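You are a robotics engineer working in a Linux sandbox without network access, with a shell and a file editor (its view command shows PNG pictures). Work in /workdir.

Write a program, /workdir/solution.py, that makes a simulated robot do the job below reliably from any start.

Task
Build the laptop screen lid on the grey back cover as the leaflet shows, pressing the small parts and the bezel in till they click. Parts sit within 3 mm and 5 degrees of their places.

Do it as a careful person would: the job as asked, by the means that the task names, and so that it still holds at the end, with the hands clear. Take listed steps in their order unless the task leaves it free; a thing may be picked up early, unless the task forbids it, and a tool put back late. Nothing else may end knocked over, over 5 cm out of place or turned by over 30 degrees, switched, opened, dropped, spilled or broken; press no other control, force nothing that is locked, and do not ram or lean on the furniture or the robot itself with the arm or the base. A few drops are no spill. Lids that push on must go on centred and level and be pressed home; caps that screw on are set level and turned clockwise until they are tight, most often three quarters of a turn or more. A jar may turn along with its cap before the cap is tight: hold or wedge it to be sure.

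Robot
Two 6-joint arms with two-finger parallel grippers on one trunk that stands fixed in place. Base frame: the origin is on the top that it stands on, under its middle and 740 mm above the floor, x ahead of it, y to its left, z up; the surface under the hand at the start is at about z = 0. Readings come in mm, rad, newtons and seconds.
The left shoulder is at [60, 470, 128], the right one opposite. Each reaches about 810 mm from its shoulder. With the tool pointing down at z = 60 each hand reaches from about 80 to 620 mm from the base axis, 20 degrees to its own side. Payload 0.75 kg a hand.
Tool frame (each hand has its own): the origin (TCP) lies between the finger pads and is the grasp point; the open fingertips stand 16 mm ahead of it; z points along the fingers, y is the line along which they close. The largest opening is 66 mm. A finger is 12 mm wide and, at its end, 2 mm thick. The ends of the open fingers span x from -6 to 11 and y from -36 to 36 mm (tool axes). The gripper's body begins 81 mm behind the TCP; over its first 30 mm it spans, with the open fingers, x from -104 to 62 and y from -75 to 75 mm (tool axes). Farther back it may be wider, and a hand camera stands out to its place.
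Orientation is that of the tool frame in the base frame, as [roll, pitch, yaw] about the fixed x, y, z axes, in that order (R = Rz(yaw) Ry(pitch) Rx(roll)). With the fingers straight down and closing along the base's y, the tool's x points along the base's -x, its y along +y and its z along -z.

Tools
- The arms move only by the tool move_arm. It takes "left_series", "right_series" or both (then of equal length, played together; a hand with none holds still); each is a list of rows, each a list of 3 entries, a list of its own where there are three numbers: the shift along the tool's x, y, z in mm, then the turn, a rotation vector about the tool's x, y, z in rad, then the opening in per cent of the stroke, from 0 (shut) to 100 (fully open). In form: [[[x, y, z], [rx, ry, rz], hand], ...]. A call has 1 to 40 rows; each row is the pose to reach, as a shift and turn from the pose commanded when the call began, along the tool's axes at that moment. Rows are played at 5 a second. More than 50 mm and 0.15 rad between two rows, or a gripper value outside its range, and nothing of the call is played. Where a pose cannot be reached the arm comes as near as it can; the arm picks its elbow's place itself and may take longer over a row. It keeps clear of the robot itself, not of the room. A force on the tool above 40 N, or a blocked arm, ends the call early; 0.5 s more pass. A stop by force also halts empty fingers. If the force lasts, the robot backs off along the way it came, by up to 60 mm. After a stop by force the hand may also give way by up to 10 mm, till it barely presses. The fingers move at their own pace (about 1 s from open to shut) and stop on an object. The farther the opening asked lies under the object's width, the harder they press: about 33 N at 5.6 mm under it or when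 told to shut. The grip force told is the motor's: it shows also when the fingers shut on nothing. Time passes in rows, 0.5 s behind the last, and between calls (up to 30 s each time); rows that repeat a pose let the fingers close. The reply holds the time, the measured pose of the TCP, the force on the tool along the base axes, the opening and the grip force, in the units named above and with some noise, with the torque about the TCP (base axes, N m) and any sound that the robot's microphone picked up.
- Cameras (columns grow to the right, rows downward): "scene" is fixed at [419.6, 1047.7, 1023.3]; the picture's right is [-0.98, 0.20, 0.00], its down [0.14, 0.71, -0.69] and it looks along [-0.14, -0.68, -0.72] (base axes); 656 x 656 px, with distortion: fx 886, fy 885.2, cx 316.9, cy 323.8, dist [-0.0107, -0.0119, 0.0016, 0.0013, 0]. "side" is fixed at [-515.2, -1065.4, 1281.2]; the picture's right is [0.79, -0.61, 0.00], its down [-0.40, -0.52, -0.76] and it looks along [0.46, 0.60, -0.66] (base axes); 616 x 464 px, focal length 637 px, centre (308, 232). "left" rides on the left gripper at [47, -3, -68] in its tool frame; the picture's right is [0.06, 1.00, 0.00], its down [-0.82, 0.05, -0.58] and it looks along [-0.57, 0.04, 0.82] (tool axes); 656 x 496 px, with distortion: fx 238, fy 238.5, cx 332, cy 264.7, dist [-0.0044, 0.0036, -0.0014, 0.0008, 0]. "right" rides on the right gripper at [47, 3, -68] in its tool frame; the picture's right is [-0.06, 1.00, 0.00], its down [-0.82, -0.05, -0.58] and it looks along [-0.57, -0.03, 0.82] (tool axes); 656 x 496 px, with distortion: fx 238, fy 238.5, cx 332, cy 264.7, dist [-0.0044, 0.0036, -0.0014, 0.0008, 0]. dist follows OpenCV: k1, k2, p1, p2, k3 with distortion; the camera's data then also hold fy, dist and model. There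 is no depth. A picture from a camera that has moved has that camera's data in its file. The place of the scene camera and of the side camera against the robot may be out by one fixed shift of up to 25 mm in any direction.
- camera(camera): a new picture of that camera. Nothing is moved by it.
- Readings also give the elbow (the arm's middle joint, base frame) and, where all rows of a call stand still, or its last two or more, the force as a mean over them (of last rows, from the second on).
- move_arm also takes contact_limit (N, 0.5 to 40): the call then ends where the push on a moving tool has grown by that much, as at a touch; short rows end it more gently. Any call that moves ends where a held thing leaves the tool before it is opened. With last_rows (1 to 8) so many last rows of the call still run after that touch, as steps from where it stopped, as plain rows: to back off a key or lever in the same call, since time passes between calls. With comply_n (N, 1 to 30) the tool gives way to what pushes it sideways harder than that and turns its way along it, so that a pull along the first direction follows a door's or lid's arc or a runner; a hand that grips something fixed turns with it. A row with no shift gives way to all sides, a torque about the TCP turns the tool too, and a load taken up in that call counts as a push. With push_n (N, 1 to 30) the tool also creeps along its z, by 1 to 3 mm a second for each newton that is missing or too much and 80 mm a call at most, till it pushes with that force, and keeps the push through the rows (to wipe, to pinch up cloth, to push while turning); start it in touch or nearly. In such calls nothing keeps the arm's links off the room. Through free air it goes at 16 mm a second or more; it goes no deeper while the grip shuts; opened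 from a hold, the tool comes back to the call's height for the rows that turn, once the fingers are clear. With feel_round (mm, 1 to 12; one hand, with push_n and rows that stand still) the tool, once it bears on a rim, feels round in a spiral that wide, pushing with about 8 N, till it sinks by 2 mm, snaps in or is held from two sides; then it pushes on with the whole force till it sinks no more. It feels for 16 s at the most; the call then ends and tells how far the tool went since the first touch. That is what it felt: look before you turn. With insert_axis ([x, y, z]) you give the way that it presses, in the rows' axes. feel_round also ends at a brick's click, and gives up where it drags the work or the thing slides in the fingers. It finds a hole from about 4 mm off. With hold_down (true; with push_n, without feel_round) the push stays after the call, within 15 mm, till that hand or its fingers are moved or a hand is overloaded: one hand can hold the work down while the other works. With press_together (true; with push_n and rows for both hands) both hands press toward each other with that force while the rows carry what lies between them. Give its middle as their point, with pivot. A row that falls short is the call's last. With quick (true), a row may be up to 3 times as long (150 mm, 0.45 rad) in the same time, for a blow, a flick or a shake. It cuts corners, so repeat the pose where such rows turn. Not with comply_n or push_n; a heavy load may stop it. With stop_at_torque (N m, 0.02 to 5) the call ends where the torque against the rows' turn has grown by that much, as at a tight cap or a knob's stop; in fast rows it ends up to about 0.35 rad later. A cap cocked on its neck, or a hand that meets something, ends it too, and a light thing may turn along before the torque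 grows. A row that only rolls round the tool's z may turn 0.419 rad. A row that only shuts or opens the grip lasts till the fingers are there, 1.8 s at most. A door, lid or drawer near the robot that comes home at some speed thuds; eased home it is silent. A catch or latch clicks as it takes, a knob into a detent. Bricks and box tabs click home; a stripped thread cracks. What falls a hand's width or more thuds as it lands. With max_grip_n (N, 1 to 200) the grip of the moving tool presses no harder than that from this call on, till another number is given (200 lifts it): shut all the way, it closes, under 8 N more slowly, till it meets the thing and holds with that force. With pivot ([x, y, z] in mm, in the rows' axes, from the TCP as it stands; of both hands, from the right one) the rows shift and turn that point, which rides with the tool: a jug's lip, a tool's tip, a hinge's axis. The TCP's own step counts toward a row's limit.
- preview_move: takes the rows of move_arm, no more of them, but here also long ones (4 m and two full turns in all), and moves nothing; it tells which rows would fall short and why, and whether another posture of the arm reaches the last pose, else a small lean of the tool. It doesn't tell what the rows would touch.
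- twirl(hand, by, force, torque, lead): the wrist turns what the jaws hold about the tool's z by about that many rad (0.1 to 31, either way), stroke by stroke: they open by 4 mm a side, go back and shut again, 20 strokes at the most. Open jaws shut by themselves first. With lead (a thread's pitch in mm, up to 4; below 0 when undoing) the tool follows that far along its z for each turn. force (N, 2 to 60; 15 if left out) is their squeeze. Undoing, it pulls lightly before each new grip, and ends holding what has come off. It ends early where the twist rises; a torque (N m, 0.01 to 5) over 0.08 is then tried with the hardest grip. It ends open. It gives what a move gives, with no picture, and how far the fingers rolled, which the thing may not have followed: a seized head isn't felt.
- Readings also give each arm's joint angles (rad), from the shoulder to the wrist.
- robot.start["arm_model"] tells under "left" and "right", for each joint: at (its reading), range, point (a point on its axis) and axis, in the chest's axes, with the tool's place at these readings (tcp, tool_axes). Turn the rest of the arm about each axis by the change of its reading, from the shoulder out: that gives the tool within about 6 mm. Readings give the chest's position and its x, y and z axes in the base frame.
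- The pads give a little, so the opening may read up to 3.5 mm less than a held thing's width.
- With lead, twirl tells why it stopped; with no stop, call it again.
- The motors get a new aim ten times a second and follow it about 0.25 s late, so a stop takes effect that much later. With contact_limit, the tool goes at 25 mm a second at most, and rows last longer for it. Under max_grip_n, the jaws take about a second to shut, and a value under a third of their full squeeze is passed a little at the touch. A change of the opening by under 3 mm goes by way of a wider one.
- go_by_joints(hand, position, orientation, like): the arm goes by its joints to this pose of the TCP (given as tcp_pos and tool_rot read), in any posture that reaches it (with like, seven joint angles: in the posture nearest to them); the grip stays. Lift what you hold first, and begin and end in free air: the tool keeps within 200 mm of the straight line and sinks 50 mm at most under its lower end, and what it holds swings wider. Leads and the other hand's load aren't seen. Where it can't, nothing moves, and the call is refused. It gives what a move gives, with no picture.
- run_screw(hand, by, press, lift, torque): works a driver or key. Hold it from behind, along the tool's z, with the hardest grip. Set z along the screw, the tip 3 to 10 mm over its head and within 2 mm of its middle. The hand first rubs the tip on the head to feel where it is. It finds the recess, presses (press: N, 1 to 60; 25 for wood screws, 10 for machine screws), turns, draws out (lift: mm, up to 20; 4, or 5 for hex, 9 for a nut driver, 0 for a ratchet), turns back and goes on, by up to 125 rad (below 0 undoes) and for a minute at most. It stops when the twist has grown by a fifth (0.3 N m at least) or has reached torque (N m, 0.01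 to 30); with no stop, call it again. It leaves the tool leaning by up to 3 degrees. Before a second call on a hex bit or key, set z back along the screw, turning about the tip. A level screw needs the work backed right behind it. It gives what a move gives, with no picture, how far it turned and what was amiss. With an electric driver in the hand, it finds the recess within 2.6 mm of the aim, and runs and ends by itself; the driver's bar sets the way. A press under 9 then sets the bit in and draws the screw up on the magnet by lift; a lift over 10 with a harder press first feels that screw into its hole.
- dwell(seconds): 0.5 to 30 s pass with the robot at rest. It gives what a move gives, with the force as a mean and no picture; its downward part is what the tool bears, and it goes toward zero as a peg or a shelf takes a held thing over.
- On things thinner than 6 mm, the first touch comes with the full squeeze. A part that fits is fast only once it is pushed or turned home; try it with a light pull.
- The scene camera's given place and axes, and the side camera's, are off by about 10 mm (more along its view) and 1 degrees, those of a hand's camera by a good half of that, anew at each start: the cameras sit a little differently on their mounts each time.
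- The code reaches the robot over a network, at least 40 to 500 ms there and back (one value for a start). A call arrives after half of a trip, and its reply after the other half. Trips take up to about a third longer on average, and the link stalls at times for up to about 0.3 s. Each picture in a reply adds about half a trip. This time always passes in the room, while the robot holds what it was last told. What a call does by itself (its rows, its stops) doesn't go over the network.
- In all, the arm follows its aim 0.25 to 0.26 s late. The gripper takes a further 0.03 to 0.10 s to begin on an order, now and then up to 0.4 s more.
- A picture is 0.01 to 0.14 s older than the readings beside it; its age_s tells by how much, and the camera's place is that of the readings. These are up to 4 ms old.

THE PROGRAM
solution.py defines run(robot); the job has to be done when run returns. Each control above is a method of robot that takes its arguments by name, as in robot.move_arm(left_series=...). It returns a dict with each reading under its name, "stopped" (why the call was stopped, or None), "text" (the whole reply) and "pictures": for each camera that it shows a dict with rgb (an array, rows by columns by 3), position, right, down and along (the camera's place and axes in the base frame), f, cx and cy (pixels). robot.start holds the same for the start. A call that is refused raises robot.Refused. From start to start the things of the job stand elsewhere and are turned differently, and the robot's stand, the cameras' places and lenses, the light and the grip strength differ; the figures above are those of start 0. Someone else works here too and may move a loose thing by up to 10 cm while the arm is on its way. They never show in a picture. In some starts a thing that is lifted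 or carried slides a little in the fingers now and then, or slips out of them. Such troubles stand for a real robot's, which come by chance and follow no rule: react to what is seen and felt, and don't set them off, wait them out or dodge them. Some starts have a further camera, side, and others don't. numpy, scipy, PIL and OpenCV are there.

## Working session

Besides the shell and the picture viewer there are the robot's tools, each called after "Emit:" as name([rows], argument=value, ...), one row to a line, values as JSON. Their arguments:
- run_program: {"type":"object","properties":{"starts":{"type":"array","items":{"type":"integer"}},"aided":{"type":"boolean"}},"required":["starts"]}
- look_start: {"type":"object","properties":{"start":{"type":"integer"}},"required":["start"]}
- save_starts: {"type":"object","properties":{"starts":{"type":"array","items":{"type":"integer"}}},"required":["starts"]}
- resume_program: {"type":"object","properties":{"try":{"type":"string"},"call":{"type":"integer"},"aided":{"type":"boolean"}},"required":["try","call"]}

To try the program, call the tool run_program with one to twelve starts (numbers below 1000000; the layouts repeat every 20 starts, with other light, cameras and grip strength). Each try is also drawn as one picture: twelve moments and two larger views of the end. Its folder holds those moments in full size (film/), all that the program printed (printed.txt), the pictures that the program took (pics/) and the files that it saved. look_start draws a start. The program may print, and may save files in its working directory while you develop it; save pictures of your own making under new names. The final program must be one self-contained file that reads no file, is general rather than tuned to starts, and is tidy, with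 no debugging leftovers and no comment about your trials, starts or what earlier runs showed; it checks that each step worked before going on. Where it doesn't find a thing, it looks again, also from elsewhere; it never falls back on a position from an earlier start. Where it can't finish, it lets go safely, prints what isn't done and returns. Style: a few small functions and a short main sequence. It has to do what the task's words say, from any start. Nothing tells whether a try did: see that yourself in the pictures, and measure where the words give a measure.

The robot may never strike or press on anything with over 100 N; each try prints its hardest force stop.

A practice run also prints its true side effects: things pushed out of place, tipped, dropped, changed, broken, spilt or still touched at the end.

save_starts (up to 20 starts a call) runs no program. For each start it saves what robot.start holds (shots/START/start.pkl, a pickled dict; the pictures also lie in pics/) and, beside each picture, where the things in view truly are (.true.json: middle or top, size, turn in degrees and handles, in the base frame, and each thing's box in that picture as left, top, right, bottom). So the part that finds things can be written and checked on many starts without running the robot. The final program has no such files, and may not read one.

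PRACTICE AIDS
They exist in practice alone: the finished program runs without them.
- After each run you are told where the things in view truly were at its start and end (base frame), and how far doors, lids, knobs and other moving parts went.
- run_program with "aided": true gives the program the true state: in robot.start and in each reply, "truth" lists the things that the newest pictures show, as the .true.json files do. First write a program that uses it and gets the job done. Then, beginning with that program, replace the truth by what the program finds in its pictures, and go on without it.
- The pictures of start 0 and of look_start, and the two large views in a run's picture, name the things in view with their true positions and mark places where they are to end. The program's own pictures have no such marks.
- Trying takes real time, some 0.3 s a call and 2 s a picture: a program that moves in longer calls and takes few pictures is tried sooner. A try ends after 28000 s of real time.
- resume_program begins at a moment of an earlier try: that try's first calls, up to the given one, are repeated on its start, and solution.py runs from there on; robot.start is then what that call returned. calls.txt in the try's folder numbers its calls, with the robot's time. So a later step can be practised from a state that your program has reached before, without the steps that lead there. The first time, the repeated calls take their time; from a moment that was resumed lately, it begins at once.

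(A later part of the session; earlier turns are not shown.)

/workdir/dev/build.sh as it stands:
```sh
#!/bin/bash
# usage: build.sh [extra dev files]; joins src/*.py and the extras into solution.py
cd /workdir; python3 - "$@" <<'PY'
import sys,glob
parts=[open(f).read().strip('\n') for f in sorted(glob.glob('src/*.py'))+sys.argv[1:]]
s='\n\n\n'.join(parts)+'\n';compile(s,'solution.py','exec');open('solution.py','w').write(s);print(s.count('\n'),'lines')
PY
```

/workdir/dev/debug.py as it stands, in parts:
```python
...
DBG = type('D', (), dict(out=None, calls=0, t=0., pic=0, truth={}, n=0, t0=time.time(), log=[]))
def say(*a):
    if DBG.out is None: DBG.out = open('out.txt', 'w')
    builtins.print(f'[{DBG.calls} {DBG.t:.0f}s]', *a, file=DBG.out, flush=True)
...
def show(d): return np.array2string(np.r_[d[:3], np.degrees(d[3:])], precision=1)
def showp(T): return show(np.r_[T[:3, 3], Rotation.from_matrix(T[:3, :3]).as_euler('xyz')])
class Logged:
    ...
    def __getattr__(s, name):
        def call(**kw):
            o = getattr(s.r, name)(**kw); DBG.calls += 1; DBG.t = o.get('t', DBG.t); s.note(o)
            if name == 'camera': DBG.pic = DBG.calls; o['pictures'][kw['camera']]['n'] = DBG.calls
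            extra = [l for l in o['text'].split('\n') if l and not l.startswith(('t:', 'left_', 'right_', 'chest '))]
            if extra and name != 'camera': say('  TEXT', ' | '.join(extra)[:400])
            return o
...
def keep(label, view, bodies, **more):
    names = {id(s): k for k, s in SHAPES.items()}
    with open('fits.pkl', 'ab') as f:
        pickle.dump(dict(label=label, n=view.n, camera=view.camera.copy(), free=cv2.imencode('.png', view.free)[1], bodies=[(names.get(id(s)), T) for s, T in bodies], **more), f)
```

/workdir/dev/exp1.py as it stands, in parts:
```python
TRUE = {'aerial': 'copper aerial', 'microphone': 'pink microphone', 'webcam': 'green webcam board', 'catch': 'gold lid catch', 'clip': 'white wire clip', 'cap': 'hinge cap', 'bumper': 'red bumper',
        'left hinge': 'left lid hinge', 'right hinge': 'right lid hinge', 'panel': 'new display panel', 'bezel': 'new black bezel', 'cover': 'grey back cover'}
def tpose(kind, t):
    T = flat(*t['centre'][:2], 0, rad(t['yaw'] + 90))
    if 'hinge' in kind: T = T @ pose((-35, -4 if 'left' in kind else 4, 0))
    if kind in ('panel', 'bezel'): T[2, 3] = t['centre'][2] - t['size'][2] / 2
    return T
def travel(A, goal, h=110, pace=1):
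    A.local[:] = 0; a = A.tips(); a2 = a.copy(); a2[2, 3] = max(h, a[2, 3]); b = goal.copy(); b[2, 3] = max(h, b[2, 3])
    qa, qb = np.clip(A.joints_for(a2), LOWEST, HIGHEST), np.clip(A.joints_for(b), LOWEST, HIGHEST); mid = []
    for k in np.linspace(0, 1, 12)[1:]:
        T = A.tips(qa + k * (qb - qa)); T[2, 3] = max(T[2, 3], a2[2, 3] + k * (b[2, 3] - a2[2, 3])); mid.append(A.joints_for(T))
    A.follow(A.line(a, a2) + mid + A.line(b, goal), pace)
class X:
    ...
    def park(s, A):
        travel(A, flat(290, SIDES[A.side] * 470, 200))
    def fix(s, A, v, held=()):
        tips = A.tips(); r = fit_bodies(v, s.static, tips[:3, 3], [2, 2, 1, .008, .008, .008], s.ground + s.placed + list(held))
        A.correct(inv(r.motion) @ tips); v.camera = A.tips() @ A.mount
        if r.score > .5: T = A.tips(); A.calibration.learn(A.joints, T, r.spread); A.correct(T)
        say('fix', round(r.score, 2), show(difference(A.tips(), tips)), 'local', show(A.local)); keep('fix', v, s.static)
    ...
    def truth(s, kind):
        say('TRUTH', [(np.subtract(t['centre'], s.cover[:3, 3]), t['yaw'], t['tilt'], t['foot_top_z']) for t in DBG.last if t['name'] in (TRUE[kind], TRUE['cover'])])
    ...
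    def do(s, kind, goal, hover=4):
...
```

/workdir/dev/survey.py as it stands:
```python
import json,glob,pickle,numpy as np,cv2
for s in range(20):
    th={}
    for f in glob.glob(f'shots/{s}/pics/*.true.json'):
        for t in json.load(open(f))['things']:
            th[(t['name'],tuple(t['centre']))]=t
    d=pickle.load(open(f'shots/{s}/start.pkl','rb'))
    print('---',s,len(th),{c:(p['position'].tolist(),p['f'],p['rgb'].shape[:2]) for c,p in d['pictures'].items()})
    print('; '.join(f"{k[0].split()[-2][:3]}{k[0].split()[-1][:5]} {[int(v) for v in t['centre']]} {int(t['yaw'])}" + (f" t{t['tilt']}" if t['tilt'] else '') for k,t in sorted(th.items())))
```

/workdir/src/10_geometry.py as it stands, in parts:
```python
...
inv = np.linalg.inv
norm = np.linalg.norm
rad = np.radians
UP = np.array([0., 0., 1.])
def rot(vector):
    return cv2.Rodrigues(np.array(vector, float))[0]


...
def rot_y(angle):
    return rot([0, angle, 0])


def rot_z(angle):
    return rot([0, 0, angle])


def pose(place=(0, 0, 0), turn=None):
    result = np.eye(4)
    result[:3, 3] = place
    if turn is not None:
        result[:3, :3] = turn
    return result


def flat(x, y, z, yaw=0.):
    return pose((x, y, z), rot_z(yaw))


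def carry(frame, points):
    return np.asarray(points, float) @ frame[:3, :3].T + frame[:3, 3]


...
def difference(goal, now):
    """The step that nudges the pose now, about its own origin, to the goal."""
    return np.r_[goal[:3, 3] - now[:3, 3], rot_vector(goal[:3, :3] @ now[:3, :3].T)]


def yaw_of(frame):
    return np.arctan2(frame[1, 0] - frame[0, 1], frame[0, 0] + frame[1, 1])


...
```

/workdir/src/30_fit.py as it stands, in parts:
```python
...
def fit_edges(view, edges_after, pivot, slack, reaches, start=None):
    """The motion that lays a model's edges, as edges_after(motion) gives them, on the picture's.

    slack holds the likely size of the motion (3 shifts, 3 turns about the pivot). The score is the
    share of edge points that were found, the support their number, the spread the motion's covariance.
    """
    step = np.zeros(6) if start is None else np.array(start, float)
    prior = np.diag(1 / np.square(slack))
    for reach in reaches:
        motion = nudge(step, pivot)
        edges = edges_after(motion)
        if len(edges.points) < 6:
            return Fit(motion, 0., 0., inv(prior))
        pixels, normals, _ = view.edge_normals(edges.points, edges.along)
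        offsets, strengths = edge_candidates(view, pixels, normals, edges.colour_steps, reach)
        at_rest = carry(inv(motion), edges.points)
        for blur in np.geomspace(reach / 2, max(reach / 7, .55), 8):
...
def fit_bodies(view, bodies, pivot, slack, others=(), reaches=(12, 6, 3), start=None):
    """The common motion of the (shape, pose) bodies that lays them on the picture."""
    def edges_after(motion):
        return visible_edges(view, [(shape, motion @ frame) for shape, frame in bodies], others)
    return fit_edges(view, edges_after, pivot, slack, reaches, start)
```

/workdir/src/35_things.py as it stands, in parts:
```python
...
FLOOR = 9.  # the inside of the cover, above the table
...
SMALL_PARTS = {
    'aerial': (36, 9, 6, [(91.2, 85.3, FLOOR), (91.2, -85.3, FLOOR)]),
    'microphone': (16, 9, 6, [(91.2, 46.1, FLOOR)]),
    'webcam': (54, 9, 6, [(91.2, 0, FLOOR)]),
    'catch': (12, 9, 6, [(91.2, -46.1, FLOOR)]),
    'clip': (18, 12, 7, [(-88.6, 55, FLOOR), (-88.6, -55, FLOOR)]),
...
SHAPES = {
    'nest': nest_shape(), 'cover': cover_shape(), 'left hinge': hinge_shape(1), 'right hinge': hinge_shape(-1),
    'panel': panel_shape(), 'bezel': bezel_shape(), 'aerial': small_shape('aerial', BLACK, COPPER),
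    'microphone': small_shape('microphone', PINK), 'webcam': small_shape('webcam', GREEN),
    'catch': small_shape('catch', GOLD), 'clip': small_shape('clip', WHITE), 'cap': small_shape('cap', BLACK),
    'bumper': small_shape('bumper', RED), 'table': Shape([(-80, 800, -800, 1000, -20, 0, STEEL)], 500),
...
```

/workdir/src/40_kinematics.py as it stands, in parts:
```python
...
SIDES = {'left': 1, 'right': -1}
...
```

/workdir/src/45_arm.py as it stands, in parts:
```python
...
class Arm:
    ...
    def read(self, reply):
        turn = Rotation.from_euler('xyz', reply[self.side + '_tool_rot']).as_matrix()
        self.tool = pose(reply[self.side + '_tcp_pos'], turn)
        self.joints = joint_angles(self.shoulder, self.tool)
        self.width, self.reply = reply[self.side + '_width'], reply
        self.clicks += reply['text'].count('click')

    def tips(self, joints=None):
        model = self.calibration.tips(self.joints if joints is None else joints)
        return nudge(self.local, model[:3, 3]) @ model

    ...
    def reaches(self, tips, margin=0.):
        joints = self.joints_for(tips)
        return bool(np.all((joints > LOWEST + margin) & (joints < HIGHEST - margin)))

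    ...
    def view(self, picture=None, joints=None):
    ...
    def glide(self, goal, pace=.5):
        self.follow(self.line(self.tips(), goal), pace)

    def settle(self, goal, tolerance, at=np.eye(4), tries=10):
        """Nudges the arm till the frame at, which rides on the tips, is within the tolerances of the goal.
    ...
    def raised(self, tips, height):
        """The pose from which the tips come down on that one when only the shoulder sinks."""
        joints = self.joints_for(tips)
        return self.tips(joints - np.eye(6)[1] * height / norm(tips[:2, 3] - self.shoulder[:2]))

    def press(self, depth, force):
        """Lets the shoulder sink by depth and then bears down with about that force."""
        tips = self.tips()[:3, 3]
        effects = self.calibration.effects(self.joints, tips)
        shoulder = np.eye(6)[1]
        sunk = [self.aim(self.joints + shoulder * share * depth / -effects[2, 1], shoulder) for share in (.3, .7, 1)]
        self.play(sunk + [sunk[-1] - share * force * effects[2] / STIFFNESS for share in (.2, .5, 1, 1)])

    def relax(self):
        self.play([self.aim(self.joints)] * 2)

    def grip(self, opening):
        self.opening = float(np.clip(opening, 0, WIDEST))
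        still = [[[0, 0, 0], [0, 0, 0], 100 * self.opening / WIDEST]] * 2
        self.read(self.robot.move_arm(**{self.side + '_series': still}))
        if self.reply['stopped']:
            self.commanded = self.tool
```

View /workdir/view/v.png

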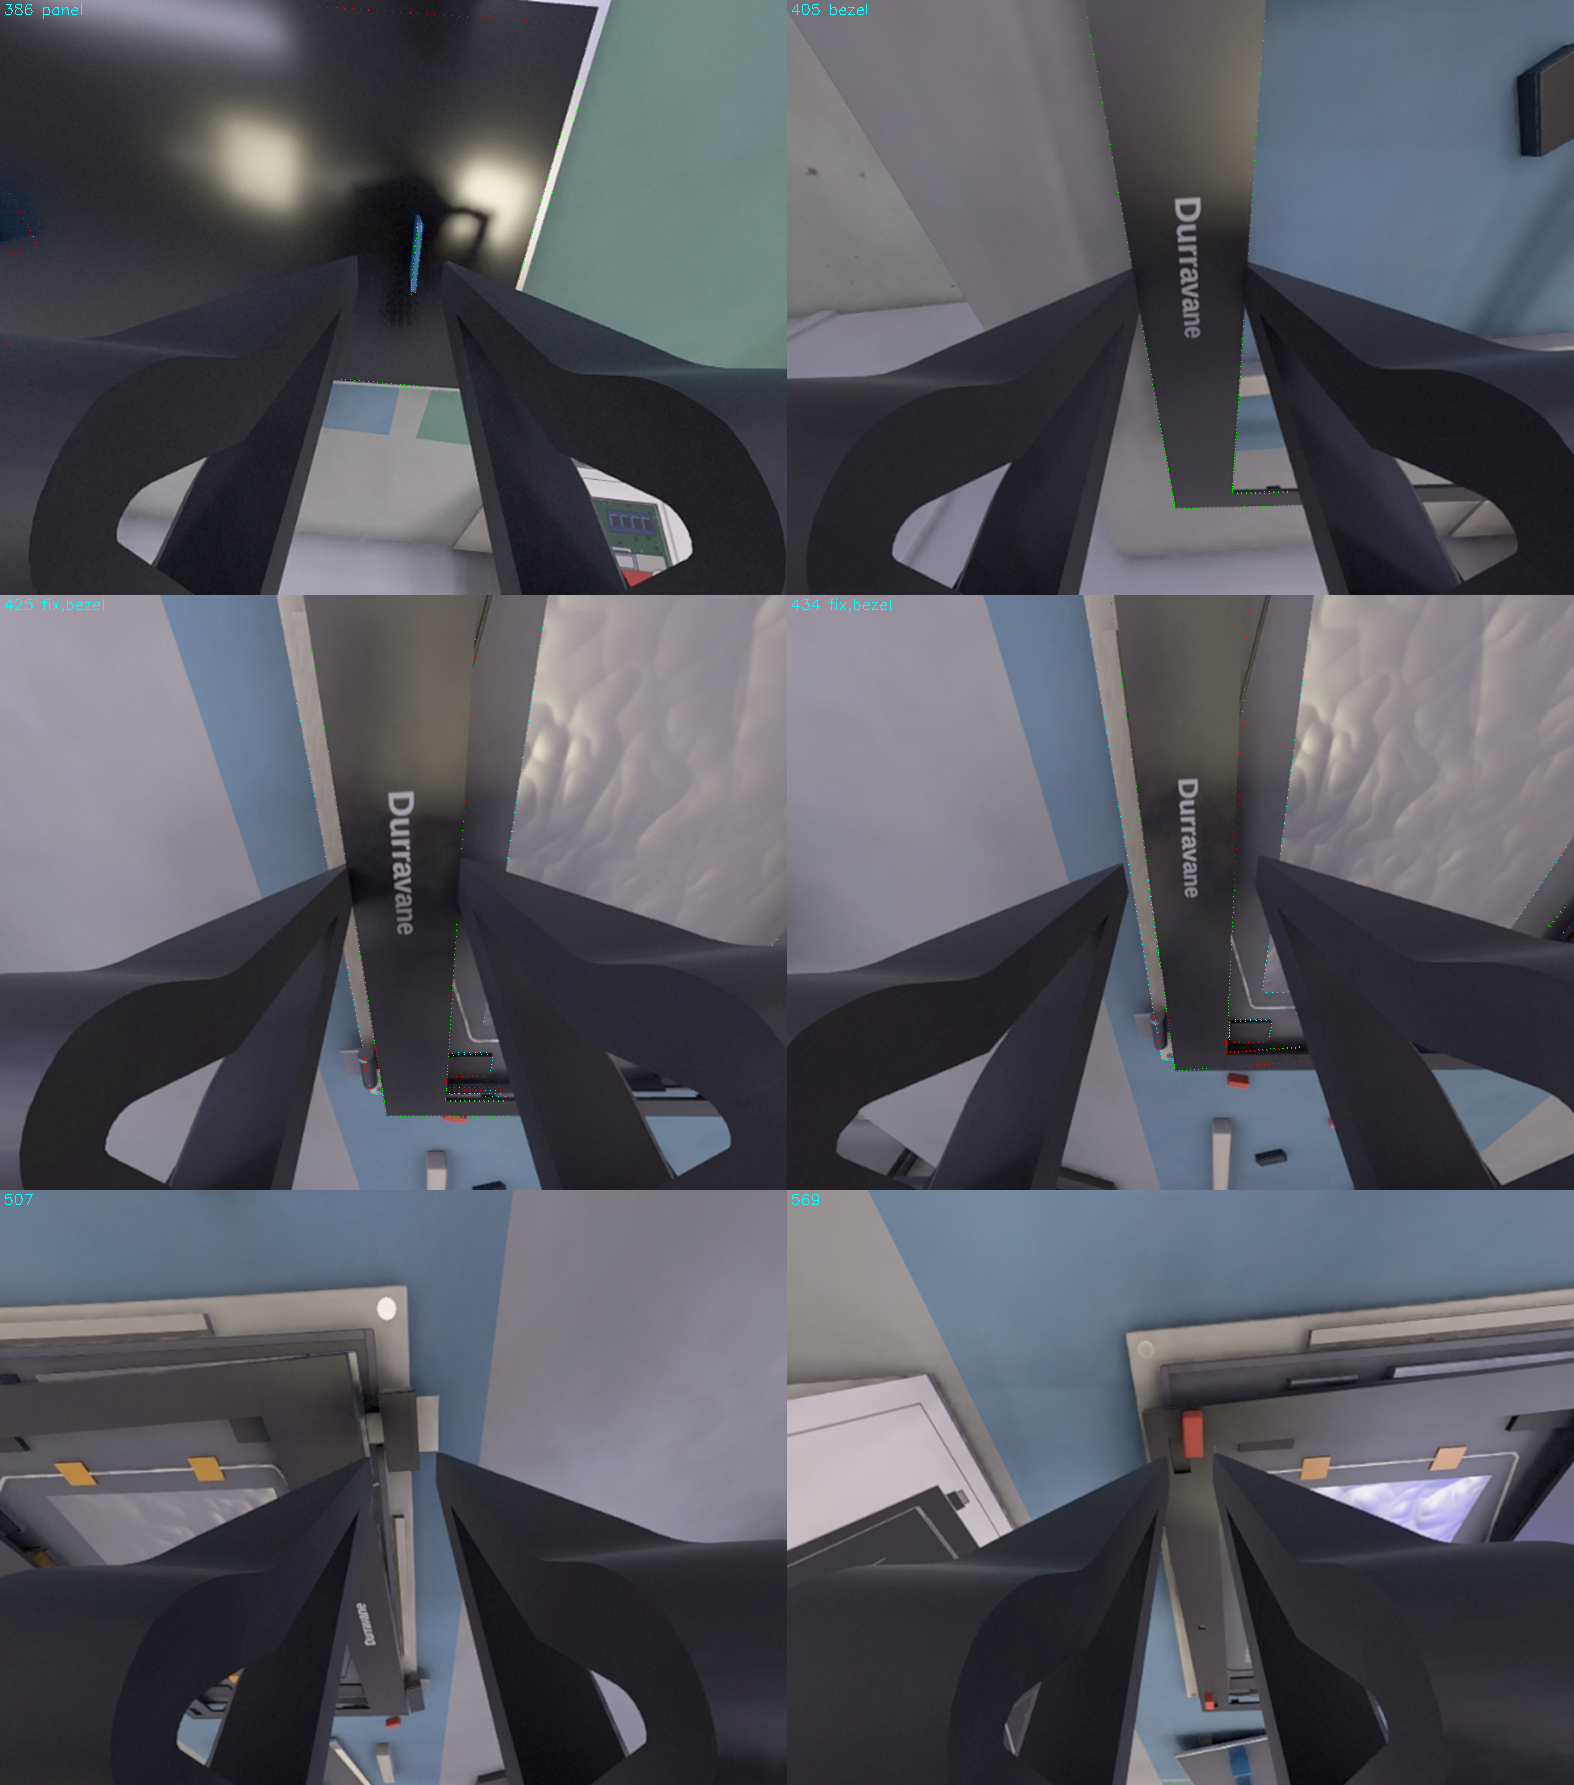

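```bash
cd /workdir && python3 - <<'E'
s=open('src/30_fit.py').read()
s=s.replace("""    prior = np.diag(1 / np.square(slack))
""","""    prior = np.diag(1 / np.square(slack)) if np.ndim(slack) == 1 else inv(slack)
""")
open('src/30_fit.py','w').write(s)
s=open('dev/debug.py').read()
s=s.replace("""not l.startswith(('t:', 'left_', 'right_', 'chest '))]""","""not l.startswith(('t:', 'left_', 'right_', 'chest ', 'left joints allow', 'right joints allow', 'stops so far'))]""")
open('dev/debug.py','w').write(s)
E
cat > dev/exp2.py <<'E'
def skew(v): return np.cross(np.eye(3), v)
class Est:
    def __init__(s, kind, T, slack): s.kind, s.T, s.S = kind, T, np.diag(np.square(slack))
    def loosen(s, pivot, slack):
        J = np.eye(6); J[:3, 3:] = -skew(s.T[:3, 3] - pivot); s.S = s.S + J @ np.diag(np.square(slack)) @ J.T
    def see(s, x, v, tries=1, reaches=(12, 6, 3)):
        rng = np.random.default_rng(0)
        r = max((fit_bodies(v, [(SHAPES[s.kind], s.T)], s.T[:3, 3], s.S, x.static + x.placed, reaches, rng.multivariate_normal(np.zeros(6), s.S) * (k > 0)) for k in range(tries)), key=lambda r: r.score)
        say('see', s.kind, round(r.score, 2), show(difference(r.motion @ s.T, s.T)), showp(inv(x.cover) @ r.motion @ s.T), 'sd', show(np.sqrt(np.diag(r.spread))))
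        s.T, s.S = r.motion @ s.T, r.spread; keep(s.kind, v, [(SHAPES[s.kind], s.T)])
def look_pose(A, target, dist, yaw, lean, ahead=15):
    R = rot_z(yaw) @ rot_y(-rad(lean)); d = R @ rot_y(-rad(ahead)) @ -UP
    return pose(np.array(target) - dist * d - R @ A.mount[:3, 3], R)
def big(s, kind, A, H, w, goal, hover, forces):
    B = [b for b in s.arms.values() if b is not A][0]; sg = SIDES[B.side]
    s.park(B)
    e = Est(kind, tpose(kind, DBG.truth[TRUE[kind]][0]), [4, 4, 4, .05, .05, .02])
    for k in range(2):
        travel(A, look_pose(A, e.T[:3, 3], 300, yaw_of(e.T @ H) if kind == 'panel' else rad(90), 0, 12)); v = A.view(); T = tpose(kind, DBG.truth[TRUE[kind]][0])
        if norm((T - e.T)[:2, 3]) < 15: break
        e.T = T
    e.see(s, v, 6)
    A.opening = min(66, w + 24); travel(A, pose((0, 0, 35)) @ e.T @ H, 70); e.loosen(A.tips()[:3, 3], [1.5, 1.5, 1, .005, .005, .005]); v = A.view(); T = tpose(kind, DBG.truth[TRUE[kind]][0])
    if norm((T - e.T)[:2, 3]) > 15: return big(s, kind, A, H, w, goal, hover, forces)
    e.see(s, v, 3)
    A.opening = min(66, w + 12); A.glide(pose((0, 0, 2)) @ e.T @ H, .3); A.settle(e.T @ H, [1, 1, .8, .015, .015, .015])
    e.loosen(A.tips()[:3, 3], [1, 1, .5, .004, .004, .004]); e.see(s, A.view()); A.settle(e.T @ H, [1, 1, .8, .015, .015, .015])
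    A.grip(0); say('width', A.width); grip = inv(A.tips()) @ e.T; grip[1, 3] -= (grip @ H)[1, 3]
    for up in (15, 25):
        A.glide(pose((0, 0, up)) @ A.tips(), .2); e.T = A.tips() @ grip; e.loosen(A.tips()[:3, 3], [.7, .7, .5, .04, .04, .015]); e.see(s, A.view(), 5); grip = inv(A.tips()) @ e.T; s.truth(kind); say('grip', showp(grip @ H), A.width, A.reply[A.side + '_force'], A.reply[A.side + '_wrist_torque'])
    A.glide(flat(*e.T[:2, 3], 55, yaw_of(e.T)) @ inv(grip), .3)
    travel(A, pose((0, 0, 25)) @ goal @ inv(grip), 60, .4)
    B.opening = 66; travel(B, look_pose(B, carry(s.cover, (0, sg * 135, 10)), 190, -sg * np.pi / 2, 25))
    for k in range(5):
        e.T = A.tips() @ grip
        v = A.view(); s.fix(A, v, [(SHAPES[kind], e.T)]); e.T = A.tips() @ grip; e.S = np.diag(np.square([1.5, 1.5, .5, .002, .002, .002])); e.loosen(A.tips()[:3, 3], [.3, .3, .3, .02, .02, .01])
        e.see(s, v); u = B.view(); s.fix(B, u, [(SHAPES[kind], e.T)]); e.see(s, u, 3); grip = inv(A.tips()) @ e.T; s.truth(kind); say('grip', showp(grip @ H))
        over = A.raised(goal @ inv(grip), hover) @ grip; m = difference(over, e.T); say('miss', show(m))
        if abs(m[:2]).max() < .7 and abs(m[2]) < 1.5 and abs(m[5]) < .005: break
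        if k == 0: A.glide(pose((0, 0, 2)) @ over @ inv(grip), .3)
        A.settle(over, [.5, .5, 1.2, .008, .008, .004], grip)
    for f in forces:
        A.press(max(0, (A.tips() @ grip @ H)[2, 3] - (goal @ H)[2, 3]) if f == forces[0] else 0, f); say('press', f, show(difference(A.tips() @ grip, goal)), A.reply[A.side + '_force'], A.width)
        e.T = goal; e.S = np.diag(np.square([1.5, 1.5, 1.5, .02, .02, .01])); e.see(s, B.view(), 3); s.truth(kind)
    A.relax(); A.grip(w + 7); A.glide(pose((0, 0, 40)) @ A.tips(), .3)
    e.S = np.diag(np.square([1.5, 1.5, 1.5, .02, .02, .01])); e.see(s, B.view(), 3); s.truth(kind); s.placed.append((SHAPES[kind], e.T)); s.park(B)
def poke(s, A, x, y, z, yaw, forces):
    for lean in (0, 10, 20):
        T = s.cover @ flat(x, y, z, yaw); d = T[:3, 3] - A.shoulder; d[2] = 0; T[:3, :3] = rot(np.cross(d / norm(d), UP) * rad(lean)) @ T[:3, :3]
        if A.reaches(pose((0, 0, 30)) @ T, .15): break
    A.opening = 0; travel(A, pose((0, 0, 8)) @ T, 45); A.settle(A.raised(T, 5), [1.5, 1.5, 2, .03, .03, .05])
    for f in forces:
        A.press(max(0, A.tips()[2, 3] - T[2, 3]) if f == forces[0] else 0, f); say('poke', x, y, f, show(difference(A.tips(), T)), A.reply[A.side + '_force'])
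    A.relax(); A.glide(pose((0, 0, 25)) @ A.tips())
def small(s, kind, seat, hover, forces):
    put = s.put; s.put = lambda A, kind, goal, grip, w, hover, f: put(A, kind, goal, grip, w, hover, forces)
    s.do(kind, s.cover @ pose(seat), hover); s.put = put
def run(robot):
    try:
        s = X(Logged(robot)); L, R = s.arms['left'], s.arms['right']
        for k, y in (('right hinge', -112.2), ('left hinge', 112.2)): small(s, k, (-88.6, y, FLOOR), 8, (0, 1.5))
        big(s, 'panel', L, flat(3, 85.3, 7), 2, s.cover @ pose((3, 0, FLOOR + 1.2)), 9, (0, 3))
        big(s, 'bezel', R, flat(-86, 0, 6, np.pi / 2 if R.reaches(tpose('bezel', DBG.truth[TRUE['bezel']][0]) @ flat(-86, 0, 6, np.pi / 2), .05) else -np.pi / 2), 33, s.cover @ pose((0, 0, 8.3)), 8, (0, 3))
        for A, pts in ((R, ((-86, 0), (-86, -60), (-86, -130), (-30, -137), (30, -137), (88, -105), (88, -50))), (L, ((88, 10), (88, 50), (88, 105), (30, 137), (-30, 137), (-86, 130), (-86, 60)))):
            for x, y in pts: poke(s, A, x, y, 17.5, 0, (1, 5, 10, 14))
            A.opening = 66; travel(A, look_pose(A, carry(s.cover, (0, SIDES[A.side] * 100, 10)), 170, -SIDES[A.side] * np.pi / 2, 15)); v = A.view(); s.fix(A, v); Est('bezel', s.placed[-1][1], [1.5, 1.5, 1.5, .02, .02, .01]).see(s, v, 3); s.truth('bezel'); s.park(A)
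        for seat in SMALL_PARTS['cap'][3]: small(s, 'cap', np.add(seat, (-.7, 0, 0)), 9, (0, 2, 4))
        for seat in SMALL_PARTS['bumper'][3]: small(s, 'bumper', seat, 9, (0, 3, 6, 10))
    except Exception: say(traceback.format_exc())
    say('real', time.time() - DBG.t0, 'cpu', time.process_time())
E
dev/build.sh dev/debug.py dev/exp1.py dev/exp2.py; python3 dev/survey.py | cut -c1-330
```

```text
849 lines
--- 0 16 {'scene': ([419.6, 1047.7, 1023.3], 886.0, (656, 656)), 'right': ([285.8, -113.0, 278.4], 238.0, (496, 656)), 'left': ([264.7, 165.8, 321.8], 238.0, (496, 656)), 'side': ([-515.2, -1065.4, 1281.2], 637.4, (464, 616))}
copaeria [143, 117, 3] 63; copaeria [169, -87, 3] -110; lidcatch [212, -172, 3] 37; webboard [363, 474, 3] 136; baccover [363, 50, 11] -90; hincap [130, 186, 4] -77; hincap [353, -167, 4] -88; lidhinge [387, 324, 5] -4; blabezel [375, -306, 17] 1; dispanel [352, 73, 25] 7 t2; pinmicro [162, -187, 3] -168; redbumpe [141, 331, 4] 
--- 1 16 {'scene': ([461.1, 857.3, 385.4], 796.3, (656, 656)), 'right': ([298.2, -233.8, 306.5], 238.0, (496, 656)), 'left': ([293.7, 87.7, 278.6], 238.0, (496, 656)), 'side': ([-77.3, -577.3, 973.9], 588.5, (464, 616))}
copaeria [182, -108, 3] -94; copaeria [524, -282, 3] -80; lidcatch [195, -198, 3] -16; webboard [486, 215, 3] 42; baccover [363, -50, 11] -90; hincap [90, 27, 4] -48; hincap [109, -193, 4] 139; lidhinge [518, 51, 5] -180; blabezel [378, -415, 17] 0; dispanel [312, 199, 26] 104; pinmicro [150, -342, 3] 122; redbumpe [392, 425, 4]
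--- 2 16 {'scene': ([-436.0, 567.9, 714.3], 870.4, (656, 656)), 'right': ([300.4, -231.0, 316.8], 238.0, (496, 656)), 'left': ([294.4, 85.7, 278.5], 238.0, (496, 656)), 'side': ([210.0, -905.6, 711.3], 505.8, (464, 616))}
copaeria [327, -278, 3] 7; copaeria [373, 145, 3] -170; lidcatch [233, -242, 3] 40; webboard [83, -13, 3] 32; baccover [363, -50, 11] -90; hincap [197, -195, 4] 159; hincap [398, -287, 4] 15; lidhinge [517, 90, 5] 180; blabezel [376, -417, 17] 1; dispanel [264, 301, 23] 108 t6; pinmicro [61, -120, 3] -20; redbumpe [222, -95, 4] 
--- 3 16 {'scene': ([127.3, -185.1, 1118.8], 660.6, (656, 656)), 'right': ([268.2, -273.4, 405.0], 238.0, (496, 656)), 'left': ([293.4, 86.5, 279.1], 238.0, (496, 656)), 'side': ([115.0, 387.7, 944.2], 519.7, (464, 616))}
copaeria [288, 143, 3] 151; copaeria [385, -459, 3] -127; lidcatch [188, -285, 3] 40; baccover [363, -100, 11] -90; hincap [188, -98, 4] -7; hincap [456, 103, 4] 6; lidhinge [518, 0, 5] -180; blabezel [378, -465, 17] 0; dispanel [152, 114, 15] -85 t2; pinmicro [284, -307, 3] 148; redbumpe [149, -168, 4] 156; redbumpe [375, 114, 
--- 4 16 {'scene': ([-613.8, 1122.4, 991.1], 886.0, (656, 656)), 'right': ([237.6, -36.0, 277.6], 238.0, (496, 656)), 'left': ([232.6, 214.2, 382.5], 238.0, (496, 656)), 'side': ([1.7, -880.1, 624.3], 584.6, (464, 616))}
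copaeria [238, -237, 3] 16; copaeria [390, 225, 3] -54; lidcatch [361, -345, 3] 25; webboard [89, 198, 3] -107; baccover [313, 0, 11] -90; hincap [103, 58, 4] -81; hincap [164, -45, 4] 70; lidhinge [468, 101, 5] -180; blabezel [328, -365, 17] 0; dispanel [290, 145, 25] -21 t6; pinmicro [156, -237, 3] -96; redbumpe [320, -247, 4]
--- 5 16 {'scene': ([542.2, -933.9, 361.5], 778.4, (656, 656)), 'right': ([289.2, -100.2, 316.7], 238.0, (496, 656)), 'left': ([279.2, 132.3, 279.7], 238.0, (496, 656)), 'side': ([-112.5, -1004.7, 975.5], 637.4, (464, 616))}
copaeria [182, -270, 3] 77; copaeria [192, 222, 3] -72; lidcatch [460, -194, 3] 77; webboard [263, 179, 3] -43; baccover [313, -50, 11] -90; hincap [134, 17, 4] 146; hincap [233, -249, 4] 41; lidhinge [468, 51, 5] -180; blabezel [328, -415, 17] 0; dispanel [360, 388, 22] 171 t6; pinmicro [335, -365, 3] -87; redbumpe [86, -17, 4]
--- 6 16 {'scene': ([-192.7, 1156.9, 1275.9], 886.0, (656, 656)), 'right': ([278.7, -134.3, 323.5], 238.0, (496, 656)), 'left': ([283.1, 124.0, 279.3], 238.0, (496, 656)), 'side': ([-383.0, -667.4, 1086.0], 637.4, (464, 616))}
copaeria [344, -362, 3] 83; copaeria [518, -8, 3] -10; lidcatch [437, -219, 3] 103; webboard [514, 247, 3] -148; baccover [363, 0, 11] -90; hincap [193, 109, 4] 47; hincap [247, -212, 4] -117; lidhinge [518, 100, 5] -180; blabezel [378, -365, 17] 0; dispanel [297, 242, 25] 61 t4; pinmicro [403, -325, 3] -92; redbumpe [126, -17, 
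--- 7 16 {'scene': ([571.4, 364.2, 870.8], 620.5, (656, 656)), 'right': ([295.6, -238.1, 314.3], 238.0, (496, 656)), 'left': ([240.3, 22.7, 325.1], 238.0, (496, 656)), 'side': ([-73.1, 332.3, 871.9], 613.2, (464, 616))}
copaeria [340, -255, 3] -74; copaeria [382, 161, 3] 157; lidcatch [407, -279, 3] -148; webboard [239, 148, 3] -14; baccover [363, -50, 11] -90; hincap [251, -279, 4] -150; hincap [432, 149, 4] 154; lidhinge [518, 51, 5] -180; blabezel [378, -415, 17] 0; dispanel [319, -16, 25] -19 t2; pinmicro [334, -471, 3] 24; redbumpe [390, -
--- 8 16 {'scene': ([336.7, -965.6, 413.3], 785.9, (656, 656)), 'right': ([280.6, -125.2, 279.0], 238.0, (496, 656)), 'left': ([327.8, 181.7, 279.3], 238.0, (496, 656)), 'side': ([-153.7, 738.3, 794.0], 618.4, (464, 616))}
copaeria [119, -175, 3] 160; copaeria [176, 267, 3] 13; lidcatch [424, -201, 3] 154; webboard [212, 47, 3] 95; baccover [363, 0, 11] -90; hincap [345, -335, 4] -149; hincap [428, 211, 4] -112; lidhinge [518, 100, 5] -180; blabezel [377, -382, 14] -2 t2; dispanel [403, 396, 20] -85 t6; pinmicro [396, -256, 3] 174; redbumpe [276, 
--- 9 16 {'scene': ([-136.8, -468.2, 935.9], 561.6, (656, 656)), 'right': ([302.9, -36.1, 277.2], 238.0, (496, 656)), 'left': ([366.2, 293.7, 278.7], 238.0, (496, 656)), 'side': ([-440.3, -806.0, 1532.7], 637.4, (464, 616))}
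copaeria [491, 257, 3] -73; copaeria [518, -322, 3] 67; lidcatch [423, -192, 3] -79; webboard [192, 136, 3] 17; baccover [363, 0, 11] -90; hincap [188, -125, 4] -58; hincap [204, 31, 4] 168; lidhinge [518, 100, 5] -180; blabezel [342, -389, 14] 1 t2; dispanel [235, 320, 21] -5 t4; pinmicro [155, -169, 3] 89; redbumpe [200, -56, 
--- 10 16 {'scene': ([-311.1, 478.7, 763.0], 817.7, (656, 656)), 'right': ([237.3, -27.4, 277.3], 238.0, (496, 656)), 'left': ([267.1, 274.5, 371.1], 238.0, (496, 656)), 'side': ([-237.2, -1252.0, 1233.6], 637.4, (464, 616))}
copaeria [156, 181, 3] 165; copaeria [416, -272, 3] 137; lidcatch [206, -129, 3] -169; webboard [188, 282, 3] 178; baccover [363, 50, 11] -90; hincap [146, 7, 4] -10; hincap [169, 69, 4] 61; lidhinge [518, 151, 5] -180; blabezel [378, -315, 17] 0; dispanel [321, 162, 26] 127 t1; pinmicro [296, -145, 3] -104; redbumpe [83, 91, 4]
--- 11 16 {'scene': ([-329.2, 524.7, 734.5], 868.1, (656, 656)), 'right': ([288.6, -107.1, 318.9], 238.0, (496, 656)), 'left': ([233.7, 215.1, 389.4], 238.0, (496, 656)), 'side': ([489.3, 643.8, 729.7], 637.4, (464, 616))}
copaeria [315, 337, 3] -50; copaeria [441, -215, 3] -119; lidcatch [117, -213, 3] -79; webboard [80, 182, 3] -20; baccover [313, 50, 11] -90; hincap [93, 39, 4] -150; hincap [303, -155, 4] -122; lidhinge [468, 150, 5] -180; blabezel [328, -315, 17] 0; dispanel [330, 192, 26] -43 t6; pinmicro [412, -158, 3] 12; redbumpe [147, -50
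--- 12 16 {'scene': ([338.9, -908.6, 452.1], 810.0, (656, 656)), 'right': ([293.2, -82.4, 278.2], 238.0, (496, 656)), 'left': ([256.5, 179.7, 363.5], 238.0, (496, 656)), 'side': ([-99.9, -747.8, 1190.5], 637.4, (464, 616))}
copaeria [147, -87, 3] -112; copaeria [295, 210, 3] 111; lidcatch [315, -231, 3] 161; webboard [533, 273, 3] -100; baccover [363, 0, 11] -90; hincap [393, 225, 4] -178; hincap [404, -288, 4] 80; lidhinge [141, 69, 5] -152; blabezel [378, -365, 17] 0; dispanel [321, 421, 24] 140 t5; pinmicro [355, -296, 3] -18; redbumpe [245, 178
--- 13 16 {'scene': ([434.2, -983.8, 327.5], 822.9, (656, 656)), 'right': ([241.1, -202.3, 363.0], 238.0, (496, 656)), 'left': ([302.1, 46.6, 278.3], 238.0, (496, 656)), 'side': ([-713.9, -1085.2, 1072.5], 637.4, (464, 616))}
copaeria [323, 175, 3] 149; copaeria [522, -313, 3] 117; lidcatch [338, -440, 3] -89; webboard [423, 182, 3] -176; baccover [313, -50, 11] -90; hincap [278, -263, 4] -62; hincap [490, 319, 4] 136; lidhinge [468, 51, 5] -180; blabezel [328, -423, 17] 0; dispanel [326, -20, 25] 43 t2; pinmicro [137, -145, 3] -177; redbumpe [83, 22
--- 14 16 {'scene': ([-100.3, 658.9, 1195.5], 886.0, (656, 656)), 'right': ([255.4, -179.6, 321.7], 238.0, (496, 656)), 'left': ([299.5, 65.5, 278.2], 238.0, (496, 656)), 'side': ([-206.8, -561.3, 928.1], 543.9, (464, 616))}
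copaeria [181, -221, 3] -104; copaeria [417, 309, 3] 74; lidcatch [380, -317, 3] -86; webboard [141, 48, 3] 59; baccover [363, -100, 11] -90; hincap [183, 148, 4] -40; hincap [184, -109, 4] -81; lidhinge [518, 1, 5] -180; blabezel [378, -465, 17] 0; dispanel [364, -11, 27] 46; pinmicro [213, -269, 3] 35; redbumpe [364, 237, 4] 1
--- 15 16 {'scene': ([532.6, 983.5, 926.8], 859.0, (656, 656)), 'right': ([314.1, -207.3, 279.9], 238.0, (496, 656)), 'left': ([287.9, 110.9, 279.0], 238.0, (496, 656)), 'side': ([6.1, -146.5, 1133.0], 539.3, (464, 616))}
copaeria [417, 152, 3] 85; copaeria [489, -466, 3] 63; lidcatch [109, -214, 3] 101; webboard [122, 167, 3] -104; baccover [363, -100, 11] -90; hincap [133, -115, 4] 161; hincap [278, 122, 4] -90; lidhinge [518, 1, 5] -180; blabezel [378, -478, 14] -1 t1; dispanel [247, 241, 23] -125 t3; pinmicro [373, -541, 3] -68; redbumpe [343
--- 16 15 {'scene': ([500.8, -978.9, 950.0], 886.0, (656, 656)), 'right': ([274.9, -136.1, 279.2], 238.0, (496, 656)), 'left': ([258.6, 176.9, 309.6], 238.0, (496, 656)), 'side': ([-232.5, -789.4, 1085.0], 637.4, (464, 616))}
copaeria [50, -158, 3] -153; copaeria [466, 170, 3] 179; lidcatch [312, -158, 3] -71; webboard [453, 254, 3] -157; baccover [313, 50, 11] -90; hincap [66, 145, 4] 160; hincap [327, -247, 4] 137; lidhinge [333, 388, 5] 35; blabezel [328, -315, 17] 0; dispanel [178, 244, 22] -129 t4; pinmicro [355, -197, 3] -79; redbumpe [52, 46, 
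--- 17 16 {'scene': ([-129.5, 696.9, 1225.3], 886.0, (656, 656)), 'right': ([250.4, -190.5, 356.6], 238.0, (496, 656)), 'left': ([282.2, 125.5, 279.7], 238.0, (496, 656)), 'side': ([535.0, 1073.1, 891.4], 637.4, (464, 616))}
copaeria [118, -16, 3] 132; copaeria [302, -158, 3] -10; lidcatch [166, 11, 3] -148; webboard [361, 321, 3] -82; baccover [313, 50, 11] -90; hincap [277, 472, 4] -49; lidhinge [468, 151, 5] -180; blabezel [328, -315, 17] 0; dispanel [321, 230, 26] -156 t1; pinmicro [81, -72, 3] 148; redbumpe [137, 107, 4] 35; redbumpe [163, -32,
--- 18 16 {'scene': ([598.6, -721.3, 736.9], 654.0, (656, 656)), 'right': ([263.7, -163.4, 348.7], 238.0, (496, 656)), 'left': ([298.3, 68.2, 278.8], 238.0, (496, 656)), 'side': ([-389.3, 811.3, 1433.6], 637.4, (464, 616))}
copaeria [104, -15, 3] -134; copaeria [347, -191, 3] 122; lidcatch [500, -330, 3] 25; webboard [428, 234, 3] 169; baccover [363, 0, 11] -90; hincap [249, -235, 4] -14; hincap [303, 224, 4] 166; lidhinge [518, 101, 5] -180; blabezel [378, -365, 17] 0; dispanel [355, 74, 26] 15 t3; pinmicro [226, -67, 3] -33; redbumpe [174, 173, 4
--- 19 16 {'scene': ([-70.1, 402.5, 863.8], 645.4, (656, 656)), 'right': ([268.7, -152.1, 279.2], 238.0, (496, 656)), 'left': ([294.4, 84.3, 278.5], 238.0, (496, 656)), 'side': ([-220.8, -886.8, 1496.0], 637.4, (464, 616))}
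copaeria [209, 36, 3] -15; copaeria [279, -176, 3] -169; lidcatch [329, -258, 3] -147; webboard [310, 298, 3] -129; baccover [363, 50, 11] -90; hincap [146, 89, 4] -69; hincap [343, -358, 4] -109; lidhinge [518, 151, 5] -180; blabezel [378, -315, 17] 0; dispanel [242, 154, 23] -45 t5; pinmicro [233, -217, 3] 18; redbumpe [192, 2
```

Emit:
run_program(starts=[8,28], aided=true)

```text
start 8: the program ran to its end; ended at 362 s after 212 calls; force stops 1, the hardest at 40 N; side effects: sl bezel is still touched; picture: runs/011_start8/film.png
truly, at the start (base frame, mm): new display panel middle [403.0, 396.0, 20.0], turned -85.0 degrees; left lid hinge middle [518.0, 100.0, 5.0], turned -180.0 degrees; hinge cap middle [428.0, 211.0, 4.0], turned -112.0 degrees; copper aerial middle [176.0, 267.0, 3.0], turned 13.0 degrees; white wire clip middle [147.0, 35.0, 3.0], turned -123.0 degrees; right lid hinge middle [518.0, -100.0, 5.0], turned 0.0 degrees; hinge cap middle [345.0, -335.0, 4.0], turned -149.0 degrees; copper aerial middle [119.0, -175.0, 3.0], turned 160.0 degrees; white wire clip middle [341.0, -246.0, 3.0], turned -93.0 degrees; green webcam board middle [212.0, 47.0, 3.0], turned 95.0 degrees; pink microphone middle [396.0, -256.0, 3.0], turned 174.0 degrees; gold lid catch middle [424.0, -201.0, 3.0], turned 154.0 degrees; new black bezel middle [377.0, -382.0, 14.0], turned -2.0 degrees; red bumper middle [276.0, 211.0, 4.0], turned -148.0 degrees; red bumper middle [305.0, -187.0, 4.0], turned 164.0 degrees; grey back cover middle [363.0, 0.0, 11.0], turned -90.0 degrees
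truly, at the end (base frame, mm): new display panel middle [367.0, 1.0, 23.0], turned -90.0 degrees; left lid hinge middle [313.0, 118.0, 19.0], turned -90.0 degrees; hinge cap middle [428.0, 211.0, 4.0], turned -112.0 degrees; copper aerial middle [176.0, 267.0, 3.0], turned 13.0 degrees; white wire clip middle [147.0, 35.0, 3.0], turned -123.0 degrees; right lid hinge middle [314.0, -114.0, 19.0], turned -91.0 degrees; hinge cap middle [345.0, -335.0, 4.0], turned -149.0 degrees; copper aerial middle [119.0, -175.0, 3.0], turned 160.0 degrees; white wire clip middle [341.0, -246.0, 3.0], turned -93.0 degrees; green webcam board middle [212.0, 47.0, 3.0], turned 95.0 degrees; pink microphone middle [396.0, -256.0, 3.0], turned 174.0 degrees; gold lid catch middle [424.0, -201.0, 3.0], turned 154.0 degrees; new black bezel middle [366.0, 8.0, 20.0], turned -90.0 degrees; red bumper middle [276.0, 211.0, 4.0], turned -148.0 degrees; red bumper middle [305.0, -187.0, 4.0], turned 164.0 degrees; grey back cover middle [364.0, 1.0, 11.0], turned -90.0 degrees

start 28: the program ran to its end; ended at 889 s after 429 calls; force stops 0; side effects: none; picture: runs/011_start28/film.png
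truly, at the start (base frame, mm): new display panel middle [403.0, 396.0, 20.0], turned -85.0 degrees; left lid hinge middle [518.0, 100.0, 5.0], turned -180.0 degrees; hinge cap middle [428.0, 211.0, 4.0], turned -112.0 degrees; copper aerial middle [176.0, 267.0, 3.0], turned 13.0 degrees; white wire clip middle [147.0, 35.0, 3.0], turned -123.0 degrees; right lid hinge middle [518.0, -100.0, 5.0], turned 0.0 degrees; hinge cap middle [345.0, -335.0, 4.0], turned -149.0 degrees; copper aerial middle [119.0, -175.0, 3.0], turned 160.0 degrees; white wire clip middle [341.0, -246.0, 3.0], turned -93.0 degrees; green webcam board middle [212.0, 47.0, 3.0], turned 95.0 degrees; pink microphone middle [396.0, -256.0, 3.0], turned 174.0 degrees; gold lid catch middle [424.0, -201.0, 3.0], turned 154.0 degrees; new black bezel middle [377.0, -382.0, 14.0], turned -2.0 degrees; red bumper middle [276.0, 211.0, 4.0], turned -148.0 degrees; red bumper middle [305.0, -187.0, 4.0], turned 164.0 degrees; grey back cover middle [363.0, 0.0, 11.0], turned -90.0 degrees
truly, at the end (base frame, mm): new display panel middle [366.0, 0.0, 23.0], turned -90.0 degrees; left lid hinge middle [309.0, 116.0, 14.0], turned -91.0 degrees; hinge cap middle [255.0, 106.0, 17.0], turned -101.0 degrees; copper aerial middle [176.0, 267.0, 3.0], turned 13.0 degrees; white wire clip middle [147.0, 35.0, 3.0], turned -123.0 degrees; right lid hinge middle [511.0, -100.0, 5.0], turned -4.0 degrees; hinge cap middle [345.0, -335.0, 4.0], turned -149.0 degrees; copper aerial middle [119.0, -175.0, 3.0], turned 160.0 degrees; white wire clip middle [341.0, -246.0, 3.0], turned -93.0 degrees; green webcam board middle [212.0, 47.0, 3.0], turned 95.0 degrees; gold lid catch middle [424.0, -201.0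, 3.0], turned 154.0 degrees; new black bezel middle [377.0, -382.0, 14.0], turned -2.0 degrees; red bumper middle [460.0, 123.0, 13.0], turned -90.0 degrees; red bumper middle [305.0, -187.0, 4.0], turned 164.0 degrees; grey back cover middle [363.0, 0.0, 11.0], turned -90.0 degrees; screen lid leaflet middle [649.0, 0.0, 133.0], turned -90.0 degrees
```

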